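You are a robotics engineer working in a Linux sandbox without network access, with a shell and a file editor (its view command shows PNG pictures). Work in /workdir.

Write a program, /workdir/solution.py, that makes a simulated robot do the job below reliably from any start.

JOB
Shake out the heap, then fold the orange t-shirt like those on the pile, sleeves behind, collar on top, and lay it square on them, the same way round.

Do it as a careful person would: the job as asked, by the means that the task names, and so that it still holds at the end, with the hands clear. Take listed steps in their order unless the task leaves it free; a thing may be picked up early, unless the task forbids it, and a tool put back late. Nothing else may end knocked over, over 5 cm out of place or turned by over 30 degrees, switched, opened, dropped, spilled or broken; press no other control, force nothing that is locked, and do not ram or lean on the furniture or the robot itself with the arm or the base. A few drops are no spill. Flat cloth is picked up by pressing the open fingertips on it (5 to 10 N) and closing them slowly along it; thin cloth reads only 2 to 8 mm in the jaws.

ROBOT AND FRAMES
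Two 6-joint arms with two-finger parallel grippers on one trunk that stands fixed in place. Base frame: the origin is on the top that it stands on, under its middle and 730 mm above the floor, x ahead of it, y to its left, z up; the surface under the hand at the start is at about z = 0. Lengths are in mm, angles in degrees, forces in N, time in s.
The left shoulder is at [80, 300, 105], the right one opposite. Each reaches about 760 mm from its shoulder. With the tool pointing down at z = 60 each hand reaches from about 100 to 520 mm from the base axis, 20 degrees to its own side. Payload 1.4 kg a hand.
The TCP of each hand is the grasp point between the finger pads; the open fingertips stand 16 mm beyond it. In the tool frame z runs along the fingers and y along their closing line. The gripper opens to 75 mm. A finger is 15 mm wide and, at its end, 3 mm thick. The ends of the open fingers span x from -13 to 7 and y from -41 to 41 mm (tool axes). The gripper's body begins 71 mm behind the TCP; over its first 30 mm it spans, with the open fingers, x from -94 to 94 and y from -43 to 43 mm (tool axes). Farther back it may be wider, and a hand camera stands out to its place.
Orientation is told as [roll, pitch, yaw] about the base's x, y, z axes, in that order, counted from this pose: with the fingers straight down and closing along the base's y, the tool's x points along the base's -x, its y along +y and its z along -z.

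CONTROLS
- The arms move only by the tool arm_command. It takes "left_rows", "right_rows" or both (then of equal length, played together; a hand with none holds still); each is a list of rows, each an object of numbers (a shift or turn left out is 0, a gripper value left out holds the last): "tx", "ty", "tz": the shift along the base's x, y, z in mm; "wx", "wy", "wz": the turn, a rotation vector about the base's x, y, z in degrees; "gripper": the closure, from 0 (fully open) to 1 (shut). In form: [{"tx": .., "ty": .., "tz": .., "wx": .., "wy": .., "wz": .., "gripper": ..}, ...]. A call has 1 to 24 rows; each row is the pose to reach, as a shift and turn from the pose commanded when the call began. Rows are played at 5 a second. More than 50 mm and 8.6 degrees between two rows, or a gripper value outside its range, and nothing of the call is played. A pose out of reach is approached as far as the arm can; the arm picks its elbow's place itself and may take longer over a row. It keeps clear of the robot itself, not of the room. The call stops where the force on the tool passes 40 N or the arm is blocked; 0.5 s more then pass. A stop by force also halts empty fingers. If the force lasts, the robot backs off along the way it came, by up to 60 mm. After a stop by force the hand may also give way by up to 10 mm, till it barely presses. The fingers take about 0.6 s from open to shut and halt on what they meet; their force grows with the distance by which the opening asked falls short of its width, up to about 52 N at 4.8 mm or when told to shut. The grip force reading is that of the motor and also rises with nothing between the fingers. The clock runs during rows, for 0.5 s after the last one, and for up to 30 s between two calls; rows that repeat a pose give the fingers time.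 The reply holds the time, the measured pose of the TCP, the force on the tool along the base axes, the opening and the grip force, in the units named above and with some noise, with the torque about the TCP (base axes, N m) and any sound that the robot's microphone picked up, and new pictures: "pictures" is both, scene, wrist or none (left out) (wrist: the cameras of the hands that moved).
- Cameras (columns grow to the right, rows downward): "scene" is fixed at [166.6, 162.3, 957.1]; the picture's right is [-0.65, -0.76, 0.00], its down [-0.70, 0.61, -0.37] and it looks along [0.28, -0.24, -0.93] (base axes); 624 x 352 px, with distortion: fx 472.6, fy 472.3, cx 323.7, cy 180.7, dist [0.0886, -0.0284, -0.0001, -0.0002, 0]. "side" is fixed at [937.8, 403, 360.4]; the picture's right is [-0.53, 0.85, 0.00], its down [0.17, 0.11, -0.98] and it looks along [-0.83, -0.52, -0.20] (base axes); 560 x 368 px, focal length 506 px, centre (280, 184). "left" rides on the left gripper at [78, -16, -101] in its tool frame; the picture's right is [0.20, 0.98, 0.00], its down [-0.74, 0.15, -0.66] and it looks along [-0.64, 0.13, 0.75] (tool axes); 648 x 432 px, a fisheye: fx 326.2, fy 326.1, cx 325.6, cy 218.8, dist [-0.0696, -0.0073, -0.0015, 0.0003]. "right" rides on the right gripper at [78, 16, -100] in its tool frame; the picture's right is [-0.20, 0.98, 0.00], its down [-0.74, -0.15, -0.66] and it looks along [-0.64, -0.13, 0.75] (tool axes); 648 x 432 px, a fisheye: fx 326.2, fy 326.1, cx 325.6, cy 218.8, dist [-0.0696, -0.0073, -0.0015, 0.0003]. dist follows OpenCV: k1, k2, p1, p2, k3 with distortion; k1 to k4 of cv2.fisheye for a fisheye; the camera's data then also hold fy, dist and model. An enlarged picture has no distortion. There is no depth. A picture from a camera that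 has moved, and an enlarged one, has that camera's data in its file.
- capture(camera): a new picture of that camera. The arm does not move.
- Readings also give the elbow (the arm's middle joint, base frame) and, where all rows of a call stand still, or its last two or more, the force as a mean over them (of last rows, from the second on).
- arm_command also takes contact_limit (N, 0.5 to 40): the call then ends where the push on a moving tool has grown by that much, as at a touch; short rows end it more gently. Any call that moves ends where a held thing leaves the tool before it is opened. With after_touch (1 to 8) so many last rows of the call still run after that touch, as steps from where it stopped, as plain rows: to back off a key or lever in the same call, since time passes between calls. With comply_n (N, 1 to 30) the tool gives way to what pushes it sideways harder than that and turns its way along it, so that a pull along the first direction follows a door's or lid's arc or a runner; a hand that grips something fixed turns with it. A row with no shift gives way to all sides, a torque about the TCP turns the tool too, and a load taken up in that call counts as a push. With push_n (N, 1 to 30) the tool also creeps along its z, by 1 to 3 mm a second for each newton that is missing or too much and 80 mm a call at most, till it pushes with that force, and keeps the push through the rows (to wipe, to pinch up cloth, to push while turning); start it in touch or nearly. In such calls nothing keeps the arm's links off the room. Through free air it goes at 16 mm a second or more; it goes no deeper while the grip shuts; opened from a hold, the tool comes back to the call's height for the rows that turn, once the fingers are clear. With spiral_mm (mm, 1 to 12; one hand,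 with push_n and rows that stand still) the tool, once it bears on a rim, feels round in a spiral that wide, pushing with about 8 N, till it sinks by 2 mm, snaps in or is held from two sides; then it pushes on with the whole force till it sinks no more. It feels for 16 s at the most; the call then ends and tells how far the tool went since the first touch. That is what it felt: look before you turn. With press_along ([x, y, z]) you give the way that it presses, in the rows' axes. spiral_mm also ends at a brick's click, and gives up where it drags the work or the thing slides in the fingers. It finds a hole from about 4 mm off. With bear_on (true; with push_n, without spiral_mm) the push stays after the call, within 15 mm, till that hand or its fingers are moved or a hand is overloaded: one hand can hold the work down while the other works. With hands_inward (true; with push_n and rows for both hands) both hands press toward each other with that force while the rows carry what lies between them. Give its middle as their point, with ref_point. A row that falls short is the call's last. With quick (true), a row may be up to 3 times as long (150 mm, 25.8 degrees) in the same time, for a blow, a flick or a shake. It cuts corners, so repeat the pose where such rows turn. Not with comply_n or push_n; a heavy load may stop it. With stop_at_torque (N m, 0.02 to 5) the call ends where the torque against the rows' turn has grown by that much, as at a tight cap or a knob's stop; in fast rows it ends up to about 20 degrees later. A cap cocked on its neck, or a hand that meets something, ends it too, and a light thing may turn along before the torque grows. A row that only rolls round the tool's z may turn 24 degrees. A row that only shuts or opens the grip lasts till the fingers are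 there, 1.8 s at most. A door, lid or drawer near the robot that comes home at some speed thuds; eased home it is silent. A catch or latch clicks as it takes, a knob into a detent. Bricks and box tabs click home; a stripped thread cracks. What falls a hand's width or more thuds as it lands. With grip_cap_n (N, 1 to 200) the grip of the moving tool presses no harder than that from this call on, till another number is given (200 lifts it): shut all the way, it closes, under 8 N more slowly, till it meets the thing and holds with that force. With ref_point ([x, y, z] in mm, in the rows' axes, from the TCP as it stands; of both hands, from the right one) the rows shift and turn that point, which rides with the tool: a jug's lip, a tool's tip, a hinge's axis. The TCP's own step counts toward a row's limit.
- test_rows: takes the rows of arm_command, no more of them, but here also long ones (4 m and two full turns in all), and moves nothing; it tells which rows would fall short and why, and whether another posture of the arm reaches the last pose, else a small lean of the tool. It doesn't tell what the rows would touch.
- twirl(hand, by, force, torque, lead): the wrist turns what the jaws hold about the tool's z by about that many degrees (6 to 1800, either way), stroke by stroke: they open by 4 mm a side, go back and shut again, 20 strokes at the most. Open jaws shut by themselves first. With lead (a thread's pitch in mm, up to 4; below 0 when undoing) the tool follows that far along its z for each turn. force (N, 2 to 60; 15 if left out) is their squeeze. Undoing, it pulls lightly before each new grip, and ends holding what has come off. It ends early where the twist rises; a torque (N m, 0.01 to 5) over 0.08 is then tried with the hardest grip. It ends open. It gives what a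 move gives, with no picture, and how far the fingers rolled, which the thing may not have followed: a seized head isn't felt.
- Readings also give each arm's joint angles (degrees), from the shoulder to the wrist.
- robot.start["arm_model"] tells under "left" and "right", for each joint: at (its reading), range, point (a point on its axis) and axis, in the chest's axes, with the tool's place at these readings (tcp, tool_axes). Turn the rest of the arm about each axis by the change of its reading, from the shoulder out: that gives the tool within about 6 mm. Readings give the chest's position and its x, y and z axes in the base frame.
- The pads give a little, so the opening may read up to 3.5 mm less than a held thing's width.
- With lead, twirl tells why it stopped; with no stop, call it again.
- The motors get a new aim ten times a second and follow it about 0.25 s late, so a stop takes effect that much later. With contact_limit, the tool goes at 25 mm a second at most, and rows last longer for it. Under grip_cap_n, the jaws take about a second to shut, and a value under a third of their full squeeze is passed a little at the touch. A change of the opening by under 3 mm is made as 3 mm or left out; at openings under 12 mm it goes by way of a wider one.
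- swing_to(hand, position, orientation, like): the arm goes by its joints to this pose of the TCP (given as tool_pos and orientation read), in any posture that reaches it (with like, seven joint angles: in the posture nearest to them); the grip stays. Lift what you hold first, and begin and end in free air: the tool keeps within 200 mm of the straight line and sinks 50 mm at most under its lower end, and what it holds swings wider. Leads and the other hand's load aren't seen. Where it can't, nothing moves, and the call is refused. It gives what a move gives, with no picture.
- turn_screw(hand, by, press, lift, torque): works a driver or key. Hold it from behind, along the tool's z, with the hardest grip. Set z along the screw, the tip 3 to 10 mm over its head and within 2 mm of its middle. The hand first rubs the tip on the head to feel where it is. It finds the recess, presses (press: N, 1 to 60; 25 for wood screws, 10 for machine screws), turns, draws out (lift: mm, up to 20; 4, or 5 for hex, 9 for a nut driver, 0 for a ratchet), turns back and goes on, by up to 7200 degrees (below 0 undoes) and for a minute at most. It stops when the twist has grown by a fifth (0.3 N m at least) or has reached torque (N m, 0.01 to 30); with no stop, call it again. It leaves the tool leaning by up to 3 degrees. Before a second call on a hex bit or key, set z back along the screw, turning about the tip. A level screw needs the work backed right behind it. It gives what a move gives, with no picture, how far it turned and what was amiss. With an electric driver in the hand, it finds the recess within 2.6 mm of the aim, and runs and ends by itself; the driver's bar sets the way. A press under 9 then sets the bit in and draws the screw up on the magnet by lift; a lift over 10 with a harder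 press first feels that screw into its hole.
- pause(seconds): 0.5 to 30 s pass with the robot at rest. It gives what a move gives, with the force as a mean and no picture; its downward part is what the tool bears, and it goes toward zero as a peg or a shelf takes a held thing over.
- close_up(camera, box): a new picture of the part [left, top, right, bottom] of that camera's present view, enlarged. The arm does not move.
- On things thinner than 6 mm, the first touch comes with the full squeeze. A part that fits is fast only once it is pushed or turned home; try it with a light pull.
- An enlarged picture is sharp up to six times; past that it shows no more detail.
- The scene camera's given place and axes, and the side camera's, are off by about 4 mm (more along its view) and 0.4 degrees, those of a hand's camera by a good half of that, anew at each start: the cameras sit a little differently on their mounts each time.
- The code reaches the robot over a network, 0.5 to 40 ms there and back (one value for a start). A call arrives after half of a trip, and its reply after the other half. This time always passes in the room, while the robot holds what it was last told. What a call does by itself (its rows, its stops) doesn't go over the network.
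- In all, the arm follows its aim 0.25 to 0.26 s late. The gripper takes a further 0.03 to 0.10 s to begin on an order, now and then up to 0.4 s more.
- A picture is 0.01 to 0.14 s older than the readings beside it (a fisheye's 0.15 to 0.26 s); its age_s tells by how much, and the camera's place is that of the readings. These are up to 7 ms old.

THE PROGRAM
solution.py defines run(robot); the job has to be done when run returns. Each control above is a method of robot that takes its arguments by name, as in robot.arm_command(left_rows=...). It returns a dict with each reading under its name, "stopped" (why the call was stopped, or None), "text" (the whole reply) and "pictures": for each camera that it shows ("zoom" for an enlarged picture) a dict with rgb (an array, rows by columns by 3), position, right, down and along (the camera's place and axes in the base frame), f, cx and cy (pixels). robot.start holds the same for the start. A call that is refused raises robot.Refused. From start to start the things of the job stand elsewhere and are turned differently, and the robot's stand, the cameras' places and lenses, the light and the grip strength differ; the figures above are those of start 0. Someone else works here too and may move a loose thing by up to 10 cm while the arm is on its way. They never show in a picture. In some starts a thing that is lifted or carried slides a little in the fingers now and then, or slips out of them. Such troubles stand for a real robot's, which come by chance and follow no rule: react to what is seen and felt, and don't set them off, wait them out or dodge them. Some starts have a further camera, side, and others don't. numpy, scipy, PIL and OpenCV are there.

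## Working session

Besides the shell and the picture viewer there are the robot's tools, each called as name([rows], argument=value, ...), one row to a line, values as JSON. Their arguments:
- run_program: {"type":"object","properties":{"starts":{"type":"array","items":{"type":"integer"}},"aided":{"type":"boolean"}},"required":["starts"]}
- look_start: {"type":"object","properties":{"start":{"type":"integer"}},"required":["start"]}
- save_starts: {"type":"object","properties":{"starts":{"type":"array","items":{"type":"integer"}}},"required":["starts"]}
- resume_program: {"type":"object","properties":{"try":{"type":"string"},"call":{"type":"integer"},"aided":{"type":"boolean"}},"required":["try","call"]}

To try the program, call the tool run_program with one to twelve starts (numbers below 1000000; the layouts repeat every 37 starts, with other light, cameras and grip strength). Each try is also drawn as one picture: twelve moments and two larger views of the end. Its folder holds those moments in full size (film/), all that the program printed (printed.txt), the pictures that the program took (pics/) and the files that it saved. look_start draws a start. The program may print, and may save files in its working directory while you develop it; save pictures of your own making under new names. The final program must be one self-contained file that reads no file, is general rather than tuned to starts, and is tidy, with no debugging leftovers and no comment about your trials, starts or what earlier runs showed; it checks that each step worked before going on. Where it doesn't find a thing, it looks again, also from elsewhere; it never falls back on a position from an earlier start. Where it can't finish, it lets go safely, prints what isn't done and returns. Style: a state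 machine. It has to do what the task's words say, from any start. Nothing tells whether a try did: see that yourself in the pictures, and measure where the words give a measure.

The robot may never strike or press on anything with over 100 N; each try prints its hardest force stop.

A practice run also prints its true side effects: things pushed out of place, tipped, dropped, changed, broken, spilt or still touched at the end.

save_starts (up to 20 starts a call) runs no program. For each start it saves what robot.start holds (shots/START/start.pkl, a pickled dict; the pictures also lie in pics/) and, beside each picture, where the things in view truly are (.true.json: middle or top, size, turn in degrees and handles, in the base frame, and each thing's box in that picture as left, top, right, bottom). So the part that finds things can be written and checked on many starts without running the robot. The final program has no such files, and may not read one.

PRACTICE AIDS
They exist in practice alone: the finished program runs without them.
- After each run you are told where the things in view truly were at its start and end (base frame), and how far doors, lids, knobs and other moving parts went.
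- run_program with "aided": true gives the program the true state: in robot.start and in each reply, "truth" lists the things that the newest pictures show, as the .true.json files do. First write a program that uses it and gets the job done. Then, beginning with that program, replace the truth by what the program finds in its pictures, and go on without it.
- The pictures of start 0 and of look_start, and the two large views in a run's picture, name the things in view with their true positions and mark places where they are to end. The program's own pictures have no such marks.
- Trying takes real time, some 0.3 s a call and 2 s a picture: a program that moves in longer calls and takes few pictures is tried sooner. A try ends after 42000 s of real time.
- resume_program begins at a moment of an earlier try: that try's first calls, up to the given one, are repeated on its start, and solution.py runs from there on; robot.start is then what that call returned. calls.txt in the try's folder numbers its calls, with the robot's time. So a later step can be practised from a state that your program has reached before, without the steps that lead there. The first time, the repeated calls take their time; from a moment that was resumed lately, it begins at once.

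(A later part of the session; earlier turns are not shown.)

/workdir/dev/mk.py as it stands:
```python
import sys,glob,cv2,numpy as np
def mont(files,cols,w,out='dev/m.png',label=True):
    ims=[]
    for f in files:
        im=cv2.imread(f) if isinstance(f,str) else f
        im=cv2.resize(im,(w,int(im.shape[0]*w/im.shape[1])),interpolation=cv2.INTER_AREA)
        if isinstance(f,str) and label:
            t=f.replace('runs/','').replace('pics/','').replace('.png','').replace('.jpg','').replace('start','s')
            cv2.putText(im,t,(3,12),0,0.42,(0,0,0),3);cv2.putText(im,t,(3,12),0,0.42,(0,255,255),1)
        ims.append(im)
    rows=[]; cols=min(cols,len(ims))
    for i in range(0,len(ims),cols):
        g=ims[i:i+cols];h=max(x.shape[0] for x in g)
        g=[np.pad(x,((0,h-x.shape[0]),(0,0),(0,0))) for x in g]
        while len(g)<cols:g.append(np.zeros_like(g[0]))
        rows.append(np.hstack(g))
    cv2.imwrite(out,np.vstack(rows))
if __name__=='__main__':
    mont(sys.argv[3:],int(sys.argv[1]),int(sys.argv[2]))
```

```bash
cd /workdir/dev/src; cat j_job.py g_shirt.py
```

```text
# ---------------------------------------------------------------- the job

HEM_SPAN = 283.0


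class State(Enum):
    SURVEY = "the things have not been found"
    SHAKE_OUT = "the shirt is not shaken out flat"
    FOLD_SIDES = "the shirt's sides are not folded in"
    FOLD_IN_HALF = "the shirt is not folded in half"
    SMOOTH = "the collar does not lie flat"
    STACK = "the shirt is not on the pile"
    SQUARE_UP = "the shirt does not lie neatly on the pile"
    LEFT_UNTIDY = "the shirt is folded and on the pile, but not neatly"
    DONE = "nothing is left to do"


# How often each state may be gone through.
PATIENCE = {State.SURVEY: 9, State.SHAKE_OUT: 70, State.FOLD_SIDES: 70, State.FOLD_IN_HALF: 14, State.SMOOTH: 30,
            State.STACK: 14, State.SQUARE_UP: 60}


class Hold(Enum):
    """What the shirt was held by when it was last laid down."""
    NONE, TIPS, HEM, HEM_TO_SWAP = range(4)


class Job:
    """The state machine. Each state looks at what the last one left, acts at most once and names the next state."""

    def __init__(self, robot):
        self.rig, self.table = Rig(robot), Table()
        self.eyes, self.hands = Eyes(self.rig), Hands(self.rig, self.table)
        self.visits = dict.fromkeys(State, 0)
        self.around = None          # points round the place where the shirt should be
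        self.sight = None           # the last look, if nothing has been touched since
        self.pile = self.body = self.fold = None
        self.hold, self.lane, self.held_ends = Hold.NONE, None, None
        self.hem_holds = self.flat_lays = self.tucks = self.brushes = self.tugs = 0    # in a row
        self.rounds = 0

    # The states

    def survey(self):
        views = []
        for hand in HANDS:
            views += self.eyes.survey(hand, jitter=2.0 * (self.visits[State.SURVEY] - 1))
            if calibrate(self.rig, hand, views) < 8:
                raise Setback("a camera does not find the robot's feet")
        self.eyes.learn_colours(views)
        mosaic = self.table.chart(self.eyes, views)
        shirt, pile = (self.table.grid.outline((mosaic.share(colour) > 0.6) & (self.table.inland > 0))
                       for colour in (is_orange, is_blue))
        if shirt is None:
            raise Setback("the shirt is not in sight")
        self.around, self.sight = shirt, None
        if not (self.pile and self.covers_pile(shirt)):
            if pile is None:
                raise Setback("the pile is not in sight")
            self.pile = find_pile(self.eyes, pile)
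        return State.SHAKE_OUT

    def shake_out(self):
        sight = self.look()
        if self.table.has_changed(sight) and self.visits[State.SURVEY] < 4:
            return State.SURVEY
        if self.hold is Hold.HEM_TO_SWAP and self.spread_by_hem(self.held_corners(sight)[::-1]):
            return State.SHAKE_OUT
        if hem := self.find_hem(sight):
            self.body, self.tucks = trace_body(sight, sight.midline(hem, 30.0, 190.0)), 0
            if self.ready_to_fold():
                return State.FOLD_SIDES
            by_hem = self.hem_holds < (4 if self.body.sleeve_reach() > 24.0 else 2)
            if self.turn_face_down(sight, hem) if by_hem else self.spread_by_sleeves():
                return State.SHAKE_OUT
        if not self.spread_by_tips(sight, self.tip_pairs(sight)):
            self.fetch(sight)
        return State.SHAKE_OUT

    def fold_sides(self):
        self.body = trace_body(self.look(5.0), self.body.frame)
        if not self.body.is_stretched() or self.tucks > 8:
            return State.SHAKE_OUT
        tip = next_tuck(self.body)
        if tip is None:
            return State.FOLD_IN_HALF
        plan = plan_tuck(self.hands, self.body, tip)
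        self.hold, self.hem_holds, self.flat_lays = Hold.NONE, 0, 0
        if not plan:
            return State.SHAKE_OUT
        self.tucks += 1
        self.make(plan, GENTLE)
        return State.FOLD_SIDES

    def fold_in_half(self):
        self.body = trace_body(self.look(5.0), self.body.frame)
        plan = self.body.is_strip() and plan_double(self.hands, self.body)
        if not plan:
            return State.SHAKE_OUT
        self.make(plan, CARRYING)
        self.fold, self.brushes = self.body.frame.ahead(WAIST + 60.0).turned(180.0), 0
        self.around = self.fold.ahead(FOLDED_HALF[0]).place(CORNERS * FOLDED_HALF)
        return State.SMOOTH

    def smooth(self):
        packet = trace_packet(self.look(10.0), self.fold)
        self.fold = packet.frame
        ruffled = self.brushes < (3 if packet.shortfall() > 16.0 else 1) and packet.sight.shows_print()
        if plan := ruffled and plan_brush(self.hands, packet, 22.0 - 4.0 * self.brushes):
            self.sight, self.brushes = None, self.brushes + 1
            self.hands.brush(plan)
            return State.SMOOTH
        return State.STACK

    def stack(self):
        packet = trace_packet(self.look(10.0), self.fold)
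        if self.covers_pile(packet.sight.points):
            return State.SQUARE_UP
        if not packet.is_sound():
            return State.SHAKE_OUT
        self.look_at_pile()
        plan = plan_carry(self.hands, packet, self.pile) or plan_ferry(self.hands, packet, self.pile)
        if not plan:
            self.table.awkward_lanes.append(self.lane)
            return State.SHAKE_OUT
        self.around = np.vstack([self.around, self.pile.place(CORNERS * FOLDED_HALF)])
        self.make(plan, CARRYING, LANDING)
        self.rounds, self.tugs = self.rounds + 1, 0
        return State.SQUARE_UP

    def square_up(self):
        stacked = inspect_pile(self.eyes, self.pile)
        self.around = stacked.sight.outline
        if moved := follow_pile(stacked.sight.mosaic, self.pile):
            self.pile = moved
        if moved or not stacked.is_folded():
            return State.SHAKE_OUT
        if plan := stacked.flaw() > 0.76 + 0.03 * self.tugs and self.tugs < 7 and plan_tug(self.hands, stacked):
            self.tugs += 1
            self.make(plan, CREEP)
            return State.SQUARE_UP
        if stacked.flaw() < min(0.84 + 0.06 * self.rounds, 1.0):
            return State.DONE
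        can_redo = all(self.visits[state] < 0.8 * limit for state, limit in PATIENCE.items())
        return State.SHAKE_OUT if can_redo else State.LEFT_UNTIDY

    # Their parts

    def covers_pile(self, points):
        return (np.abs(self.pile.local(points)) < FOLDED_HALF + 10.0).all(1).any()

    def look_at_pile(self):
        before, self.pile = self.pile, find_pile(self.eyes, self.pile.place(CORNERS * FOLDED_HALF))
        if norm(self.pile.origin - before.origin) > 30.0:
            self.survey()

    def look(self, z=3.0):
        self.sight = self.sight or look_at_shirt(self.eyes, self.around, z)
        self.around = self.sight.outline
        return self.sight

    def make(self, plan, pace, landing=0):
        self.sight = None
        self.hands.pinch(plan)
        self.hands.carry(plan, pace, landing)

    def find_hem(self, sight):
        """The hem's frame or None. It is expected where it was held or hung lowest; elsewhere it has to fit better."""
        searches = [(None, 6.0)]
        if self.hold in (Hold.HEM, Hold.TIPS):
            held = Frame(self.held_ends.mean(0), self.lane.bearing)
            searches.insert(0, (held if self.hold is Hold.HEM else held.ahead(300.0).turned(180.0), 10.5))
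        for near, tolerance in searches:
            hem, misfit = sight.find(HEM_END, near)
            if misfit < tolerance:
                return hem
        return None

    def ready_to_fold(self):
        body = self.body
        trunk = body.frame.place(Grid([[20.0, -125.0], [body.length - 50.0, 125.0]], 0.0, 10.0).points)
        flat = body.is_stretched() and body.sight.grid.sample(body.sight.depth, trunk).min() > -8.0
        if not flat or body.sight.shows_print():
            return False
        self.flat_lays += 1
        if body.sleeve_reach() < 24.0 / self.flat_lays or body.length < LENGTH - 8.0 - 8.0 * self.flat_lays:
            return False
        clear = self.table.grid.sample(self.table.room, trunk).min() > 0.0
        tucks = (plan_tuck(self.hands, body, cuff) for cuff in body.cuffs())
        if clear and plan_double(self.hands, body) and all(tucks):
            return True
        if self.hold is Hold.HEM:
            self.table.awkward_lanes.append(self.lane)
        return False

    def pinch_place(self, sight, tip, radius=36.0):
        """A place for a pinch near a point of the outline, with the height of what bears it; NaN if that is unsure."""
        point = sight.within(tip, radius)
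        on_pile = np.clip(self.pile.local(point), 22.0 - FOLDED_HALF, FOLDED_HALF - 22.0)
        if norm(self.pile.place(on_pile) - point) < 30.0:
            return at_height(self.pile.place(on_pile), PILE_TOP)
        distances = norm(sight.points - point) + 1000.0 * (self.table.grid.sample(self.table.room, sight.points) < 12.0)
        return at_height(sight.points[distances.argmin()], 0.0 if distances.min() < 45.0 else np.nan)

    def held_corners(self, sight):
        outward = unit(self.held_ends - self.held_ends.mean(0)) - 0.6 * heading(self.lane.bearing)
        return np.array([self.pinch_place(sight, sight.tip_near(*pair), 32.0) for pair in zip(self.held_ends, outward)])

    def tip_pairs(self, sight):
        """What hung lowest with each point held before, and then the pairs of tips that lie farthest apart."""
        pairs = sorted(itertools.combinations(sight.tips(), 2), key=lambda pair: -norm(pair[0] - pair[1]))
        if self.hold is not Hold.TIPS:
            return pairs
        lowest = sight.outline[(sight.outline @ heading(self.lane.bearing)).argmax()]
        return [(lowest, sight.tip_near(end, end - sight.points.mean(0))) for end in self.held_ends] + pairs

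    def lay(self, hold, plan, lane, newer_first=HANDS):
        self.sight, self.lane = None, lane
        self.hands.pinch(plan)
        self.hold = Hold.NONE
        self.around = [lane.place(hand, 460.0, out, 0.0)[:2] for hand in HANDS for out in (0.0, 390.0)]
        if hold is Hold.HEM_TO_SWAP:
            self.hands.carry(plan, 60.0)
        else:
            spread(self.hands, plan, lane, HEM_SPAN if hold is Hold.HEM else 520.0, hold is Hold.HEM)
        self.hold, self.held_ends = hold, np.array([self.hands.tip(hand)[:2] for hand in newer_first])

    def turn_face_down(self, sight, hem):
        """Hold the hem so that the shirt comes to lie face down, or else prepare that hold."""
        corners = np.array([self.pinch_place(sight, sight.nearest(hem.place([-5.0, side * 160.0])), 32.0)
                            for side in ((-1, 1) if sight.shows_print() else (1, -1))])
        if self.spread_by_hem(corners):
            return True
        if not sight.shows_print() and self.body.length < LENGTH - 45.0:
            return self.spread_by_hem(corners[::-1])
        if found := plan_swap(self.hands, corners[::-1]):
            self.hem_holds = 0
            self.lay(Hold.HEM_TO_SWAP, *found)
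        return bool(found)

    def spread_by_hem(self, corners):
        if found := self.hands.misses < 3 and plan_spread(self.hands, corners, HEM_SPAN, FLAT_SHAPE):
            self.lay(Hold.HEM, *found)
            self.hem_holds += 1
        return bool(found)

    def spread_by_sleeves(self):
        return self.spread_by_tips(self.body.sight, [self.body.frame.place(self.body.cuffs(ARMPIT + 50.0))])

    def spread_by_tips(self, sight, pairs):
        for pair in pairs[self.hands.misses // 2:][:10]:
            points = np.array([self.pinch_place(sight, tip) for tip in pair])
            order = min((1, -1), key=lambda o: abs(facing_of(points[::o])))
            apart = norm(points[0] - points[1])
            if found := apart > 110.0 and plan_spread(self.hands, points[::order], max(380.0, apart), LOOSE_SHAPE):
                self.hem_holds = 0
                self.lay(Hold.TIPS, *found, HANDS[::order])
                return True
        return False

    def fetch(self, sight):
        lane = next(find_lanes(self.table, 380.0, LOOSE_SHAPE))
        for tip in self.rig.random.permutation(sight.outline)[:20]:
            point = self.pinch_place(sight, tip, 50.0)
            hand = min(HANDS, key=lambda h: abs(norm(point[:2] - NOMINAL[h].foot[:2]) - 300.0))
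            if plan := plan_fetch(self.hands, hand, point, lane):
                self.hold = Hold.NONE
                self.around = np.vstack([self.around, plan[hand].stroke.way[-7:, :2]])
                self.make(plan, 70.0)
                return
        raise Setback("the shirt is out of reach")

    def run(self):
        steps = {State.SURVEY: self.survey, State.SHAKE_OUT: self.shake_out, State.FOLD_SIDES: self.fold_sides,
                 State.FOLD_IN_HALF: self.fold_in_half, State.SMOOTH: self.smooth, State.STACK: self.stack,
                 State.SQUARE_UP: self.square_up}
        state = State.SURVEY
        while self.visits[state] < PATIENCE.get(state, 0):
            self.visits[state] += 1
            try:
                state = steps[state]()
                self.hands.misses = 0
            except Setback as setback:
                print(f"Looking again, because {setback}.")
                self.sight = None
                with suppress(Setback):
                    self.hands.set_down()
                self.hands.misses += 1
                state = State.SURVEY if isinstance(setback, Lost) else state
        with suppress(Setback):
            self.rig.park()
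        if state is not State.DONE:
            print(f"Not done: {state.value}.")


def run(robot):
    Job(robot).run()
# ---------------------------------------------------------------- the shirt as seen

def mirrored(half):
    """A line that runs from the right side to the left, given by its left half."""
    half = np.array(half, float)
    return np.vstack([half[:0:-1] * [1.0, -1.0], half])


class Pattern:
    """A stretch of outline, with the cloth on its left, as points on and beside it and their depths in the cloth."""

    def __init__(self, corners, margin=3.0):
        lengths = np.r_[0.0, np.cumsum(norm(np.diff(corners, axis=0)))]
        line = between(corners, np.interp(np.linspace(0, lengths[-1], 60), lengths, np.arange(len(corners))))
        inward = left_of(unit(np.gradient(line, axis=0)))
        self.points = np.vstack([line - margin * inward, line + 3.0 * inward])
        self.depths = np.repeat([-margin, 3.0], len(line))
        self.turn_step = np.degrees(1.0 / norm(line).mean())


# The flat shirt, counted from the middle of its hem toward the collar.
LENGTH, HALF_WIDTH, WAIST, ARMPIT = 405.0, 152.0, 185.0, 225.0
HALF_STRIP = 83.0       # how far from the middle the sides are folded in
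CHEST_LENGTH = 142.0    # from the lower edge of the printed dot to the back of the collar
HEM_END = Pattern(mirrored([[0, 0], [0, HALF_WIDTH - 3], [130, HALF_WIDTH]])[::-1], 20.0)
COLLAR_END = Pattern(mirrored([[0, 0], [2, 30], [13, 53], [-1, 78]]))


class Sight:
    """The outline of the largest thing in a mask of a mosaic."""

    def __init__(self, mosaic, mask):
        self.mosaic, self.grid = mosaic, mosaic.grid
        self.outline = self.grid.outline(opened(closed(mask, 3), 1))
        if self.outline is None or len(self.outline) < 120:
            raise Lost("a shirt is not where it was")
        self.mask = self.grid.fill(self.outline)
        self.depth = depth_in(self.mask, self.grid.step)
        self.points = self.grid.points[self.mask]
        self.area = len(self.points) * self.grid.step ** 2
        in_view = depth_in(np.pad(self.mosaic.seen[1:-1, 1:-1], 1), self.grid.step)
        self.whole = (self.grid.sample(in_view, self.outline) < 4.0).sum() < 30

    def within(self, tip, radius=36.0):
        """A place for a pinch: the middle of the cloth near a point of the outline."""
        return self.points[norm(self.points - tip) < radius].mean(0)

    def tips(self):
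        return cv2.approxPolyDP(cv2.convexHull(self.outline.astype(np.float32)), 22.0, True)[:, 0].astype(float)

    def nearest(self, point):
        return self.outline[norm(self.outline - point).argmin()]

    def tip_near(self, point, outward):
        return self.outline[(self.outline @ unit(outward) - 0.5 * norm(self.outline - point)).argmax()]

    def reach(self, frame, asides):
        """How far ahead the cloth reaches in a frame, at each of these distances aside; NaN where there is none."""
        u, v = frame.local(self.outline).T
        return np.array([max(u[np.abs(v - aside) < 3.0], default=np.nan) for aside in asides])

    def midline(self, guess, low, high):
        """The frame along the middle of the cloth within a stretch of a guessed frame."""
        stations = np.linspace(low, high, 12)
        middles = (self.reach(guess.turned(90.0), -stations) - self.reach(guess.turned(-90.0), stations)) / 2
        slope, aside = np.polyfit(stations, np.nan_to_num(middles), 1)
        return Frame(guess.place([0.0, aside]), guess.bearing + np.degrees(np.arctan(slope)))

    def find(self, pattern, near=None, slack=np.inf):
        """The frame in which a pattern fits the outline best, and the misfit.

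        Near a given frame, straying from it by the slack counts like a mm of misfit.
        """
        def misfits(poses):
            spots = poses[..., None, :2] + pattern.points @ turn(2, -poses[..., 2])[..., :2, :2]
            return np.sqrt(np.minimum((self.grid.sample(self.depth, spots) - pattern.depths) ** 2, 900.0).mean(-1))

        def costs(poses):
            return np.hypot(misfits(poses), norm(poses - [*near.origin, near.bearing]) / slack if near else 0.0)

        if near:
            origins, bearings = Grid(near.origin, 54.0, 6.0).spots, near.bearing + np.arange(-24, 25, 6)
        else:
            origins, bearings = self.outline[::5], np.arange(0.0, 360.0, 6.0)
        poses = np.c_[np.repeat(origins, len(bearings), 0), np.tile(bearings, len(origins))]
        poses = poses[np.argsort(costs(poses))[:24]]
        moves = np.array(list(itertools.product((0, -1, 1, -2, 2), repeat=3))) * [1.0, 1.0, pattern.turn_step]
        for step in (3.0, 2.0, 1.0, 0.5):
            poses = poses + step * moves[costs(poses[:, None] + step * moves).argmin(1)]
        best = poses[costs(poses).argmin()]
        return Frame(best[:2], wrap(best[2])), misfits(best)

    def printed(self):
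        """A mask of the light print on the shirt's front: a dot with lettering under it."""
        tint, inner = self.mosaic.tint, self.depth > 8.0
        return inner & (tint[..., 1] > np.median(tint[inner][:, 1]) + 0.35) & ~is_orange(tint - [0.04, 0.0, 0.0])

    def shows_print(self):
        return self.printed().sum() > 100

    def chest_length(self, frame):
        """How far the cloth reaches beyond the lower edge of the printed dot, along a frame that leads to the collar."""
        dot = opened(self.printed() & (blueness(self.mosaic.tint) < -0.35), 2)
        if dot.sum() < 40:
            return 0.0
        collar = np.median(np.nan_to_num(self.reach(frame, [-25.0, 0.0, 25.0])))
        return collar - np.percentile(frame.local(self.grid.points[dot])[:, 0], 5)


def look_at_shirt(eyes, around, z=3.0, colour=is_orange):
    """Look at the place around these points, and further where the shirt goes on beyond what was seen."""
    around, views, count = np.asarray(around, float)[:, :2], [], 3
    for _ in range(3):
        grid = Grid(around, 30.0, 50.0)
        near = depth_in(grid.fill(cv2.convexHull(around.astype(np.float32))[:, 0]), grid.step) > -30
        views += eyes.look(grid.points[near], count, z)
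        mosaic = Mosaic(eyes, views, Grid(around, 150.0, 2.0), z)
        sight = Sight(mosaic, mosaic.mask(colour))
        if sight.whole:
            break
        around, count = sight.outline + 40.0 * unit(sight.outline - sight.points.mean(0)), 2
    return sight


@dataclass
class Body:
    """The outstretched shirt: its frame leads from the middle of the hem to the middle of the collar."""
    sight: Sight
    frame: Frame
    length: float
    collar_misfit: float

    def outermost(self, side, low, high):
        """The point of the outline farthest out on a side (1 left, -1 right) within a stretch, in the body's frame."""
        local = self.frame.local(self.sight.outline)
        return local[np.where((local[:, 0] > low) & (local[:, 0] < high), side * local[:, 1], -np.inf).argmax()]

    def edges(self, side):
        """How far the cloth reaches to a side, at places from the hem up to the shoulder."""
        return np.array([side * self.outermost(side, u - 4, u + 4)[1] for u in np.linspace(30, self.length - 45, 14)])

    def cuffs(self, low=ARMPIT):
        return np.array([self.outermost(side, low, np.inf) for side in (1, -1)])

    def sleeve_reach(self):
        """How far the shorter of the sleeves stands out from the trunk."""
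        return np.abs(self.cuffs()[:, 1]).min() - HALF_WIDTH

    def is_stretched(self):
        return self.collar_misfit < 7.0 and -42.0 < self.length - LENGTH < 32.0

    def is_strip(self):
        left, right = self.edges(1), self.edges(-1)
        even = (left + right).max() < 206.0 and (left + right)[5:9].mean() > 135.0
        return even and np.abs(left - right)[-6:].mean() < 28.0 and self.is_stretched()


def trace_body(sight, guess):
    """The body near a guessed frame, whether its sides are folded in or not."""
    collar, misfit = sight.find(COLLAR_END, guess.ahead(np.nan_to_num(sight.reach(guess, [0.0])[0])), 5.0)
    frame = guess
    for _ in range(2):
        u, v = frame.local(sight.points).T
        hem = np.percentile(u[np.abs(v - np.median(v)) < 60.0], 1) - 4.0
        band = v[(u > hem + 20.0) & (u < hem + 50.0)]
        edges = np.array([np.percentile(band, 99) + 2.0, 2.0 - np.percentile(band, 1)])
        excess = edges - np.where(edges > (HALF_WIDTH + HALF_STRIP) / 2, HALF_WIDTH, HALF_STRIP)
        origin = frame.place([hem, (excess[0] - excess[1]) / 2])
        frame = Frame(origin, angle(collar.origin - origin))
    return Body(sight, frame, norm(collar.origin - frame.origin), misfit)


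@dataclass
class Packet:
    """The folded shirt on the table: its frame leads from the middle of the fold to the collar."""
    sight: Sight
    frame: Frame
    length: float
    width: float

    def shortfall(self):
        """By how much the collar falls short of its place, where it stands up or lies turned back."""
        return CHEST_LENGTH - self.sight.chest_length(self.frame)

    def is_sound(self):
        square = self.sight.area > 0.8 * self.length * self.width
        return square and 197.0 < self.length < 254.0 and 160.0 < self.width < 215.0 and self.shortfall() < 25.0


def trace_packet(sight, guess):
    """The packet near a guessed frame."""
    frame = sight.midline(guess, *np.percentile(guess.local(sight.points)[:, 0], [12, 70]))
    low, high = np.percentile(frame.local(sight.points), [0.2, 99.8], axis=0) + [[-1.0], [1.0]]
    return Packet(sight, Frame(frame.place([low[0], (low[1] + high[1]) / 2]), frame.bearing), *(high - low))


# ---------------------------------------------------------------- the pile

# A folded shirt, counted from its middle; the frame leads from the collar to the fold.
PILE_RIM = PILE_TOP - 11.0
FOLDED_HALF = np.array([114.0, 94.0])
FOLDED = Pattern(mirrored([[107, 0], [105, 83], [-89, 90], [-103, 60], [-112, 50], [-102, 25], [-99, 0]]))
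FOLDED_CORNERS = np.array([[105.0, 83.0], [105.0, 83.0], [89.0, 88.0], [89.0, 88.0]])
NECK_OPENING = Grid([[-85.0, -30.0], [-40.0, 30.0]], 0.0, 5.0).points
CORNERS = np.array([[1.0, 1.0], [1.0, -1.0], [-1.0, -1.0], [-1.0, 1.0]])


def find_pile(eyes, around):
    """The frame of the pile's top shirt. Its collar shows in the outline, and by being darker than the chest."""
    sight = look_at_shirt(eyes, around, PILE_RIM, is_blue)
    middle, _, bearing = cv2.minAreaRect(sight.outline.astype(np.float32))

    def doubt(fit):
        neck, chest = (sight.grid.sample(sight.mosaic.tint, fit[0].place(k * NECK_OPENING)).mean() for k in (1, -1))
        return fit[1] + 5.0 * (neck - chest)

    pile, misfit = min((sight.find(FOLDED, Frame(np.array(middle), bearing + a)) for a in (0, 90, 180, 270)), key=doubt)
    if misfit > 7.0:
        raise Setback("the pile is not in plain sight")
    return pile


def follow_pile(mosaic, pile):
    """Where the pile has gone, if its top shirt shows outside its place from under the orange one; else None."""
    blue = mosaic.mask(is_blue)
    if opened(blue & (np.abs(pile.local(mosaic.grid.points)) > FOLDED_HALF + 14.0).any(-1), 2).sum() < 150:
        return None
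    evidence = 1.0 * blue - (mosaic.seen & ~blue & ~mosaic.mask(is_orange))
    spots = pile.place(Grid(CORNERS * FOLDED_HALF, -6.0, 6.0).spots)
    shifts = Grid([0.0, 0.0], 120.0, 5.0).spots
    scores = mosaic.grid.sample(evidence, spots + shifts[:, None]).mean(1) - norm(shifts) / 5000.0
    return Frame(pile.origin + shifts[scores.argmax()], pile.bearing)


class Stacked:
    """The shirt on the pile, measured in the pile's frame. Its edges are counted round from the fold."""

    def __init__(self, sight, pile):
        self.sight, self.pile = sight, pile
        frames, local = [pile.turned(90.0 * i) for i in range(4)], pile.local(sight.outline)
        self.corners = local[(local @ (CORNERS * [[1.0, 1.0], [1.0, 1.0], [0.6, 1.0], [0.6, 1.0]]).T).argmax(0)]
        middles = np.array([frame.local(sight.points.mean(0))[1:] for frame in frames])
        asides = middles + np.outer([56.0, 70.0, 56.0, 70.0], np.linspace(-1.0, 1.0, 11))
        reaches = np.nan_to_num([sight.reach(frame, row) for frame, row in zip(frames, asides)])
        outermost = np.array([frame.local(sight.outline)[:, 0].max() for frame in frames])
        self.overhang = outermost - np.tile(FOLDED_HALF, 2)
        self.bulges = outermost - np.percentile(reaches, 65, axis=1)
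        self.skew = np.degrees(np.mean((reaches[:, 0] - reaches[:, -1]) / np.ptp(asides, axis=1)))
        self.fill = sight.area / np.prod(outermost[:2] + outermost[2:])
        collar, self.collar_misfit = sight.find(COLLAR_END, frames[2].ahead(100.0))
        self.collar_aside = pile.local(collar.origin)[1] - (outermost[1] - outermost[3]) / 2

    def lacks(self):
        """How far each corner would have to be drawn out to its place."""
        reaches = self.corners * CORNERS
        opposite = np.c_[reaches[[3, 2, 1, 0], 0], reaches[[1, 0, 3, 2], 1]]
        return CORNERS * (np.maximum((reaches + opposite) / 2, FOLDED_CORNERS) - reaches).clip(min=0.0)

    def is_folded(self):
        oversize = self.overhang[:2] + self.overhang[2:]
        whole = self.sight.shows_print() and self.collar_misfit < 9.0 and norm(self.lacks()).max() < 85.0
        return whole and oversize.max() < 45.0

    def flaw(self):
        """The worst departure from a neat shirt that lies square on the pile, as a share of what is allowed."""
        lengths = np.abs([*self.overhang, *(self.overhang[:2] + self.overhang[2:]), self.collar_aside]) / 25.0
        return max(*lengths, *self.bulges / 18.0, abs(self.skew) / 9.0, (1.0 - self.fill) / 0.2,
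                   self.collar_misfit / 8.0)


def inspect_pile(eyes, pile):
    """Look down on each edge of the pile, and take the shirt's outline there from that view."""
    corners, outward = pile.place(CORNERS * FOLDED_HALF), heading(pile.bearing + np.arange(0.0, 360.0, 90.0))
    z = PILE_TOP + 8.0
    views = [eyes.look_down(np.linspace(corners[1 - i], corners[-i], 5), outward[i], z) for i in range(4)]
    mosaic = Mosaic(eyes, views, Grid(corners, 150.0, 2.0), z)
    beyond = (mosaic.grid.points - pile.origin) @ outward.T - np.tile(FOLDED_HALF, 2)
    nearest = (np.moveaxis(beyond, -1, 0) - 1000.0 * (mosaic.details == 0)).argmax(0)
    return Stacked(Sight(mosaic, np.choose(nearest, is_orange(mosaic.tints)) & mosaic.seen), pile)
```

```bash
cd /workdir; ls runs | tail -3; head -30 runs/085_start148/calls.txt | cut -c1-150 | tail -3; grep -n "" runs/085_start148/calls.txt | tail -52 | cut -c1-110; cat dev/t6.py; cat dev/m0.py dev/m1.py
```

```text
083_start148
084_start148
085_start148
28 29.6 s arm_command
29 29.6 s capture
30 31.4 s arm_command
227:227 387.9 s capture
228:228 390.4 s arm_command
229:229 393.1 s arm_command
230:230 393.1 s capture
231:231 399.1 s arm_command
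232:232 404.4 s arm_command
233:233 407.8 s arm_command
234:234 410.5 s arm_command
235:235 411.9 s arm_command
236:236 411.9 s capture
237:237 414.6 s arm_command
238:238 415.9 s arm_command
239:239 415.9 s capture
240:240 418.5 s arm_command
241:241 420.0 s arm_command
242:242 420.0 s capture
243:243 423.2 s arm_command
244:244 428.9 s arm_command
245:245 429.6 s arm_command
246:246 435.0 s arm_command
247:247 435.7 s arm_command
248:248 435.7 s capture
249:249 435.7 s close_up
250:250 437.4 s arm_command
251:251 437.4 s capture
252:252 437.5 s close_up
253:253 438.6 s arm_command
254:254 438.6 s capture
255:255 438.6 s close_up
256:256 439.6 s arm_command
257:257 439.6 s capture
258:258 439.6 s close_up
259:259 441.5 s arm_command
260:260 441.5 s capture
261:261 441.5 s close_up
262:262 442.4 s arm_command
263:263 442.4 s capture
264:264 442.5 s close_up
265:265 444.3 s arm_command
266:266 444.3 s capture
267:267 444.3 s close_up
268:268 447.5 s arm_command
269:269 447.5 s capture
270:270 450.4 s arm_command
271:271 452.4 s arm_command
272:272 452.4 s capture
273:273 453.9 s arm_command
274:274 453.9 s capture
275:275 457.1 s arm_command
276:276 457.1 s capture
277:277 457.3 s capture
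278:278 457.3 s close_up
exec(open('/workdir/dev/ld.py').read())
def survey_of(s): return sorted(glob.glob(f'/workdir/runs/0[1-9]*_start{s}/survey.pkl'))[-1].split('/')[-2]
def pile_of(run): b=pickle.load(open(f'/workdir/runs/{run}/survey.pkl','rb'))['truth']['folded blue t-shirt']; return Frame(np.array(b['centre'][:2]),wrap(b['yaw']-88.7))
def fake_packet(f): g=f.ahead(240).turned(180); return Packet(fake_sight(g.place([[0,96],[0,-96],[225,-88],[225,88]])),g,225.,192.)
b=lambda p: p and ' '.join(f'{h}{a[:2]}{e}{c:.0f}'.replace(' ','') for h,a,e,c in sorted(brief(p)))
def setup(s):
    r=survey_of(s); H=hands_of(r); l=next(find_lanes(H.table,283.,FLAT_SHAPE)); return H,pile_of(r),l,Frame(l.end-35*heading(l.bearing),l.bearing)
def one(s):
    H,pile,l,f=setup(s); B=fake_body(f); c=lambda p:p and int(cost_of(p)); P=fake_packet(f)
    d=plan_double(H,fake_body(f,86.)); st=plan_carry(H,P,pile) or plan_ferry(H,P,pile)
    print(s,R0(l.end),int(l.bearing),int(l.run),d and R0(f.local(d['left'].stroke.way[0])),b(d),'|',b(st),st and [int(np.max(r.stroke.slant)) for h,r in sorted(st.items())],'brush',b(plan_brush(H,P,22.)),'in',int(H.table.grid.sample(H.table.inland,B.sight.outline).min()),'cl',int(H.table.grid.sample(H.table.clearance,B.sight.outline).min()),flush=True)
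def each(one):
    import multiprocessing as mp
    with mp.Pool(2) as p: p.map(one,[int(a) for a in sys.argv[1:]] or range(37),1)
if __name__=='__main__': each(one)

def packet_of(j, f):
    j.around = f.ahead(100).place(CORNERS * FOLDED_HALF); j.sight = None
    return trace_packet(j.look(10.0), f)
def widths(k):
    f = k.pile; us = np.array([80, 40, 0, -40, -70]); log('NOTE sides', R0(k.sight.reach(f.turned(90), -us)), R0(k.sight.reach(f.turned(-90), us)))
def check(robot, j):
    k = inspect_pile(j.eyes, j.pile); widths(k); zoom(robot, at_height(j.pile.origin, 60.)); return k
def brush(robot, j, plan, cuts=(4, 5)):
    H = j.hands; log('BRUSH', brief(plan)); flush_look(); j.sight = None; at = lambda: np.mean([H.tip(h) for h in plan], 0)
    H.rig.travel({**dict.fromkeys(HANDS, PARK), **{h: r.postures[0] for h, r in plan.items()}}, {h: r.stroke.opening for h, r in plan.items()}); H.advance(plan, slice(1, 3), GENTLE)
    for a, b in zip((3, *cuts), (*cuts, -3)):
        H.advance(plan, slice(a, b), CREEP); H.rig.flush(); zoom(robot, at())
    H.advance(plan, slice(-3, None), GENTLE); H.rig.flush()

def zoom(robot, xyz, cam="side", half=150):
    P = robot.capture(camera=cam)['pictures'][cam]; d = np.array(xyz) - P['position']; u, v = np.array([d @ P['right'], d @ P['down']]) / (d @ P['along']) * P['f'] + [P['cx'], P['cy']]
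    h, w = P['rgb'].shape[:2]; u = int(np.clip(u, half, w - 1 - half)); v = int(np.clip(v, 2 * half // 3, h - 1 - 2 * half // 3))
    cv2.imwrite('p%02d_z.jpg' % NSNAP[0], robot.close_up(camera=cam, box=[u - half, v - 2 * half // 3, u + half, v + 2 * half // 3])['pictures']['zoom']['rgb'][..., ::-1]); NSNAP[0] += 1
def film(robot, j, plan, cuts, pace, pause=None):
    H = j.hands; j.sight = None; H.pinch(plan); at = lambda: np.mean([H.tip(h) for h in plan], 0) * [1, 1, .7]; zoom(robot, at())
    for a, b in zip([3] + cuts, cuts + [-3]):
        H.advance(plan, slice(a, b), pace)
        if b == pause: H.rig.stay(3)
        H.check_hold(plan); zoom(robot, at())
    log('WIDTHS', [H.rig.width(h) for h in plan]); H.let_go(plan); zoom(robot, at() * [1, 1, .3])
```

```bash
cd /workdir/dev/src; cat f_spread.py
```

```text
# ---------------------------------------------------------------- shaking out

SHAKE_HEIGHT, HANG_HEIGHT = 490.0, 425.0


@dataclass
class Lane:
    """A strip of table along which the hanging shirt is drawn toward the robot."""
    end: np.ndarray
    bearing: float
    run: float

    def place(self, hand, span, out, z):
        along = heading(self.bearing)
        return at_height(self.end + np.multiply.outer(out, along) + NOMINAL[hand].side * span / 2 * left_of(along), z)


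def footprint(lengths, half_width, weight):
    """Where laid cloth will lie: how far out from the held edge, how far aside, and how much it matters."""
    return [[out, aside, weight] for out in lengths for aside in (-half_width, 0.0, half_width)]


LOOSE_SHAPE = np.array(footprint((0, 120, 250), 150.0, 1.0) + footprint([340], 60.0, 0.3))
FLAT_SHAPE = np.array(footprint((0, 70, 140, 355), 150.0, 1.5) + footprint([392], 60.0, 0.8)
                      + footprint((230, 300), 232.0, 1.2) + footprint([330], 195.0, 0.8))
EDGE_SHAPE = np.array(footprint([-15], 155.0, 4.0) + footprint((100, 200), 150.0, 0.5))


def rate_edges(table, bearings, shape, step):
    """Places and bearings for a held edge, each with a cost for what the cloth would lie on."""
    ends = Grid([[90.0, -390.0], [330.0, 390.0]], 0.0, step).spots
    ends, bearings = np.repeat(ends, len(bearings), 0), np.tile(bearings, len(ends))
    spots = ends[:, None] + shape[:, :1] * heading(bearings)[:, None] + shape[:, 1:2] * heading(bearings + 90)[:, None]
    lack = np.maximum((45.0 - table.clearance) / 25.0, (20.0 - table.inland) / 25.0).clip(min=0.0)
    return ends, bearings, table.grid.sample(lack, spots) ** 2 @ shape[:, 2]


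def find_lanes(table, span, shape):
    """Lanes, best first, for cloth of this shape that is held by this span."""
    ends, bearings, costs = rate_edges(table, np.linspace(-48.0, 48.0, 17), shape, 10.0)
    along, aside, runs = heading(bearings), heading(bearings + 90), np.full(len(ends), 450.0)
    for arm in NOMINAL.values():
        hand = ends + arm.side * span / 2 * aside
        offset = hand - arm.foot[:2]
        cramped = [150 - norm(offset), 135 - norm(hand), 45 - table.grid.sample(table.room, hand)]
        edge = ends[:, None] + np.linspace(-135, 135, 7)[:, None] * aside[:, None]
        for distance in (norm(edge - arm.foot[:2]).min(1), norm(edge).min(1)):
            cramped += [150 - distance, 0.3 * (180 - distance)]
        costs += (np.maximum(cramped, 0.0) ** 2).sum(0) / 50.0
        reach = np.sqrt(np.maximum(665.0 ** 2 - (offset * aside).sum(1) ** 2, 0))
        runs = np.minimum(runs, reach - (offset * along).sum(1))
        shoulder = norm(ends + 360.0 * along + arm.side * 66.0 * aside - arm.foot[:2])
        costs += (np.maximum(shoulder - 560.0, 0.0) / 70.0) ** 2 + (np.maximum(shoulder - 635.0, 0.0) / 8.0) ** 2
    costs += ((450.0 - runs) / 25.0) ** 2 + (bearings / 60.0) ** 2
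    for lane in table.awkward_lanes:
        costs += 5.0 * np.exp(-(norm(ends - lane.end) / 40.0) ** 2 - ((bearings - lane.bearing) / 12.0) ** 2)
    for _ in range(4):
        i = costs.argmin()
        yield Lane(ends[i], bearings[i], runs[i])
        costs[(norm(ends - ends[i]) < 25) & (np.abs(bearings - bearings[i]) < 20)] = np.inf


def lay_down(lane, hand, span):
    share = np.linspace(1.0, 0.0, 9)
    return lane.place(hand, span, lane.run * share, 10.0 + (HANG_HEIGHT - 10.0) * share ** 1.25)


def facing_of(points):
    """The bearing square to the line between the left hand's point and the right hand's."""
    return wrap(angle(points[0] - points[1]) - 90.0)


def abreast(points, middles, facings, span, toe_in=0.0, **manner):
    """Strokes for both hands, which start at these points and then keep this span about a common way.

    The lines in which the hands close are turned toward each other by toe_in.
    """
    aside = at_height(np.reshape(span, (-1, 1)) / 2 * heading(facings + 90.0), 0.0)
    manner.setdefault("wipe", at_height(-22.0 * heading(facings[-1]), 2.0))
    return {hand: Stroke(np.vstack([point, (middles + side * aside)[1:]]), facings - side * toe_in, **manner)
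            for hand, side, point in zip(HANDS, (1, -1), points)}


def plan_spread(hands, points, span, shape):
    """A plan to take the shirt at two points (left hand, right hand), lift it over a lane and lay it along it."""
    share, middle, apart = np.linspace(0.0, 1.0, 7), np.mean(points, 0)[:2], norm(points[0] - points[1])
    for lane in find_lanes(hands.table, span, shape):
        lift = at_height(between([middle, lane.place("left", 0.0, 0.6 * lane.run, 0.0)[:2]], share),
                         between([points[:, 2].max() + 70.0, SHAKE_HEIGHT], share ** 0.7))
        middles = np.vstack([at_height(middle, 0.0), lift, lay_down(lane, "left", 0.0)])
        facings = np.pad(between([facing_of(points), lane.bearing], share), (1, 9), "edge")
        spans = np.r_[apart, apart - 16.0 * share, [span] * 9]
        plan = hands.plan(abreast(points, middles, facings, spans))
        if plan:
            return plan, lane
    return None


def plan_swap(hands, points):
    """A plan to lay the held edge down with one end behind the other, so that the hands can change places."""
    ends, bearings, costs = rate_edges(hands.table, [-90.0, -80.0, -70.0, 70.0, 80.0, 90.0], EDGE_SHAPE, 15.0)
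    span, middle = min(norm(points[0] - points[1]), 260.0), np.mean(points, 0)[:2]
    for i in np.argsort(costs + (norm(ends - [310.0, 0.0]) / 40.0) ** 2)[:60:3]:
        along = heading(bearings[i])
        keys = [[*middle, 70.0, facing_of(points)], [*ends[i] + 110.0 * along + [60.0, 0.0], 450.0, bearings[i] / 2],
                [*ends[i] + 170.0 * along, 220.0, bearings[i]], [*ends[i], 10.0, bearings[i]]]
        way = np.vstack([[*middle, 0.0, facing_of(points)], dense(keys, 5)])
        eased = np.interp(np.arange(len(way)), [0, 2], [1.0, 0.0])
        plan = hands.plan(abreast(points, way[:, :3], way[:, 3], span + eased * (norm(points[0] - points[1]) - span)))
        if plan and plan_spread(hands, at_height([plan[h].stroke.way[-1] for h in HANDS[::-1]], 0.0), span, FLAT_SHAPE):
            return plan, Lane(ends[i], bearings[i], 250.0)
    return None


def spread(hands, plan, lane, span, sweep=False):
    """Lift the pinched shirt, draw it taut or to this span, shake it and lay it down."""
    def aloft(width, moves, pace):
        ways = {hand: [lane.place(hand, width, 0.6 * lane.run + out, SHAKE_HEIGHT + up) for out, up in moves] for hand in HANDS}
        onward = hands.plan_onward(ways, lane.bearing, lets_go=False)
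        for i in range(len(moves) if onward else 0):
            hands.advance(onward, slice(3 + i, 4 + i), pace)
        return onward

    hands.advance(plan, slice(3, 4), STEADY)
    hands.advance(plan, slice(4, 10), 70.0)
    while True:
        hands.check_hold(plan)
        width = norm(hands.tip("left") - hands.tip("right"))
        pull = (hands.rig.lag("left") - hands.rig.lag("right"))[:2] @ heading(lane.bearing + 90.0)
        if pull > 24.0 or width > span - 1.0 or not aloft(min(width + 36.0, span), [(0, 0)], STEADY):
            break
    width -= 1.5 * max(pull - 16.0, 0.0)
    aloft(width, [(-50, -80), (40, 0), (-50, -80), (40, 0)], FLICK)
    if sweep:
        aloft(width, [(-120, -30), (-120, -110), (-60, -200), (30, -290), (130, -330), (130, -200), (110, -30)], 70.0)
    for shift, narrowing in itertools.product((0.0, 30.0, 60.0), (0.0, 30.0)):
        moved = replace(lane, end=lane.end + shift * heading(lane.bearing), run=lane.run - 1.5 * shift)
        ways = {hand: lay_down(moved, hand, width - narrowing) for hand in HANDS}
        if onward := hands.plan_onward(ways, lane.bearing, wipe=plan["left"].stroke.wipe):
            plan = onward
            break
    hands.advance(plan, slice(-12, -11), 70.0)
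    hands.advance(plan, slice(-11, -3), STEADY)
    hands.check_hold(plan)
    hands.let_go(plan)


def swings(hand, start, end):
    """Ways between two points round a hand's own foot: a wide one, and one that passes inside the mast."""
    foot = NOMINAL[hand].foot[:2]
    ends = np.array([start[:2], end[:2]]) - foot
    for radius in (norm(ends).mean(), 175.0):
        radii = between([norm(ends[0]), radius, radius, norm(ends[1])], np.linspace(0, 3, 9))
        places = foot + radii[:, None] * heading(np.linspace(*angle(ends), 9))
        yield at_height(places, np.linspace(start[2], end[2], 9))[1:-1]


def plan_fetch(hands, hand, point, lane):
    """A plan to lift the shirt by one point and draw it across the lane, where both hands reach it."""
    foot, middle = NOMINAL[hand].foot[:2], min(0.45 * lane.run, 170.0)
    aloft = foot + unit(point[:2] - foot) * np.clip(norm(point[:2] - foot), 210.0, 450.0)
    raised = np.linspace(point, at_height(aloft, HANG_HEIGHT), 7)
    laid = np.linspace(lane.place(hand, -200.0, middle, SHAKE_HEIGHT), lane.place(hand, 300.0, middle, 25.0), 7)
    for swing in swings(hand, raised[-1], laid[0]):
        way = np.vstack([raised, swing, laid])
        over_table = hands.table.grid.sample(hands.table.inland, way).min() > 20.0
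        if plan := over_table and hands.plan({hand: Stroke(way, NOMINAL[hand].bearing(way) + 90.0)}):
            return plan
    return None
```

```bash
cd /workdir; ls runs/079*/ runs/081*/ runs/082*/ runs/084*/ | tr '\n' ' '; python3 dev/mk.py 6 270 runs/079*/*.jpg runs/082*/*.jpg runs/084*/*.jpg
```

```text
runs/079_start148/: calls.txt film film.png log.txt look00.pkl look01.pkl p00_z.jpg p01_z.jpg p02_z.jpg p03_z.jpg p04_z.jpg p05_z.jpg pics printed.txt solution.py v00.jpg v01.jpg  runs/081_start148/: calls.txt film film.png log.txt look00.pkl p00_z.jpg p01_z.jpg p02_z.jpg p03_z.jpg p04_z.jpg p05_z.jpg p06_z.jpg p07_z.jpg p08_z.jpg pics printed.txt solution.py v00.jpg  runs/082_start148/: calls.txt film film.png log.txt look00.pkl p00_z.jpg p01_z.jpg p02_z.jpg p03_z.jpg p04_z.jpg p05_z.jpg p06_z.jpg p07_z.jpg p08_z.jpg pics printed.txt solution.py v00.jpg  runs/084_start148/: calls.txt film film.png log.txt look00.pkl p00_z.jpg p01_z.jpg p02_z.jpg p03_z.jpg p04_z.jpg p05_z.jpg p06_z.jpg p07_z.jpg pics printed.txt solution.py v00.jpg 
```

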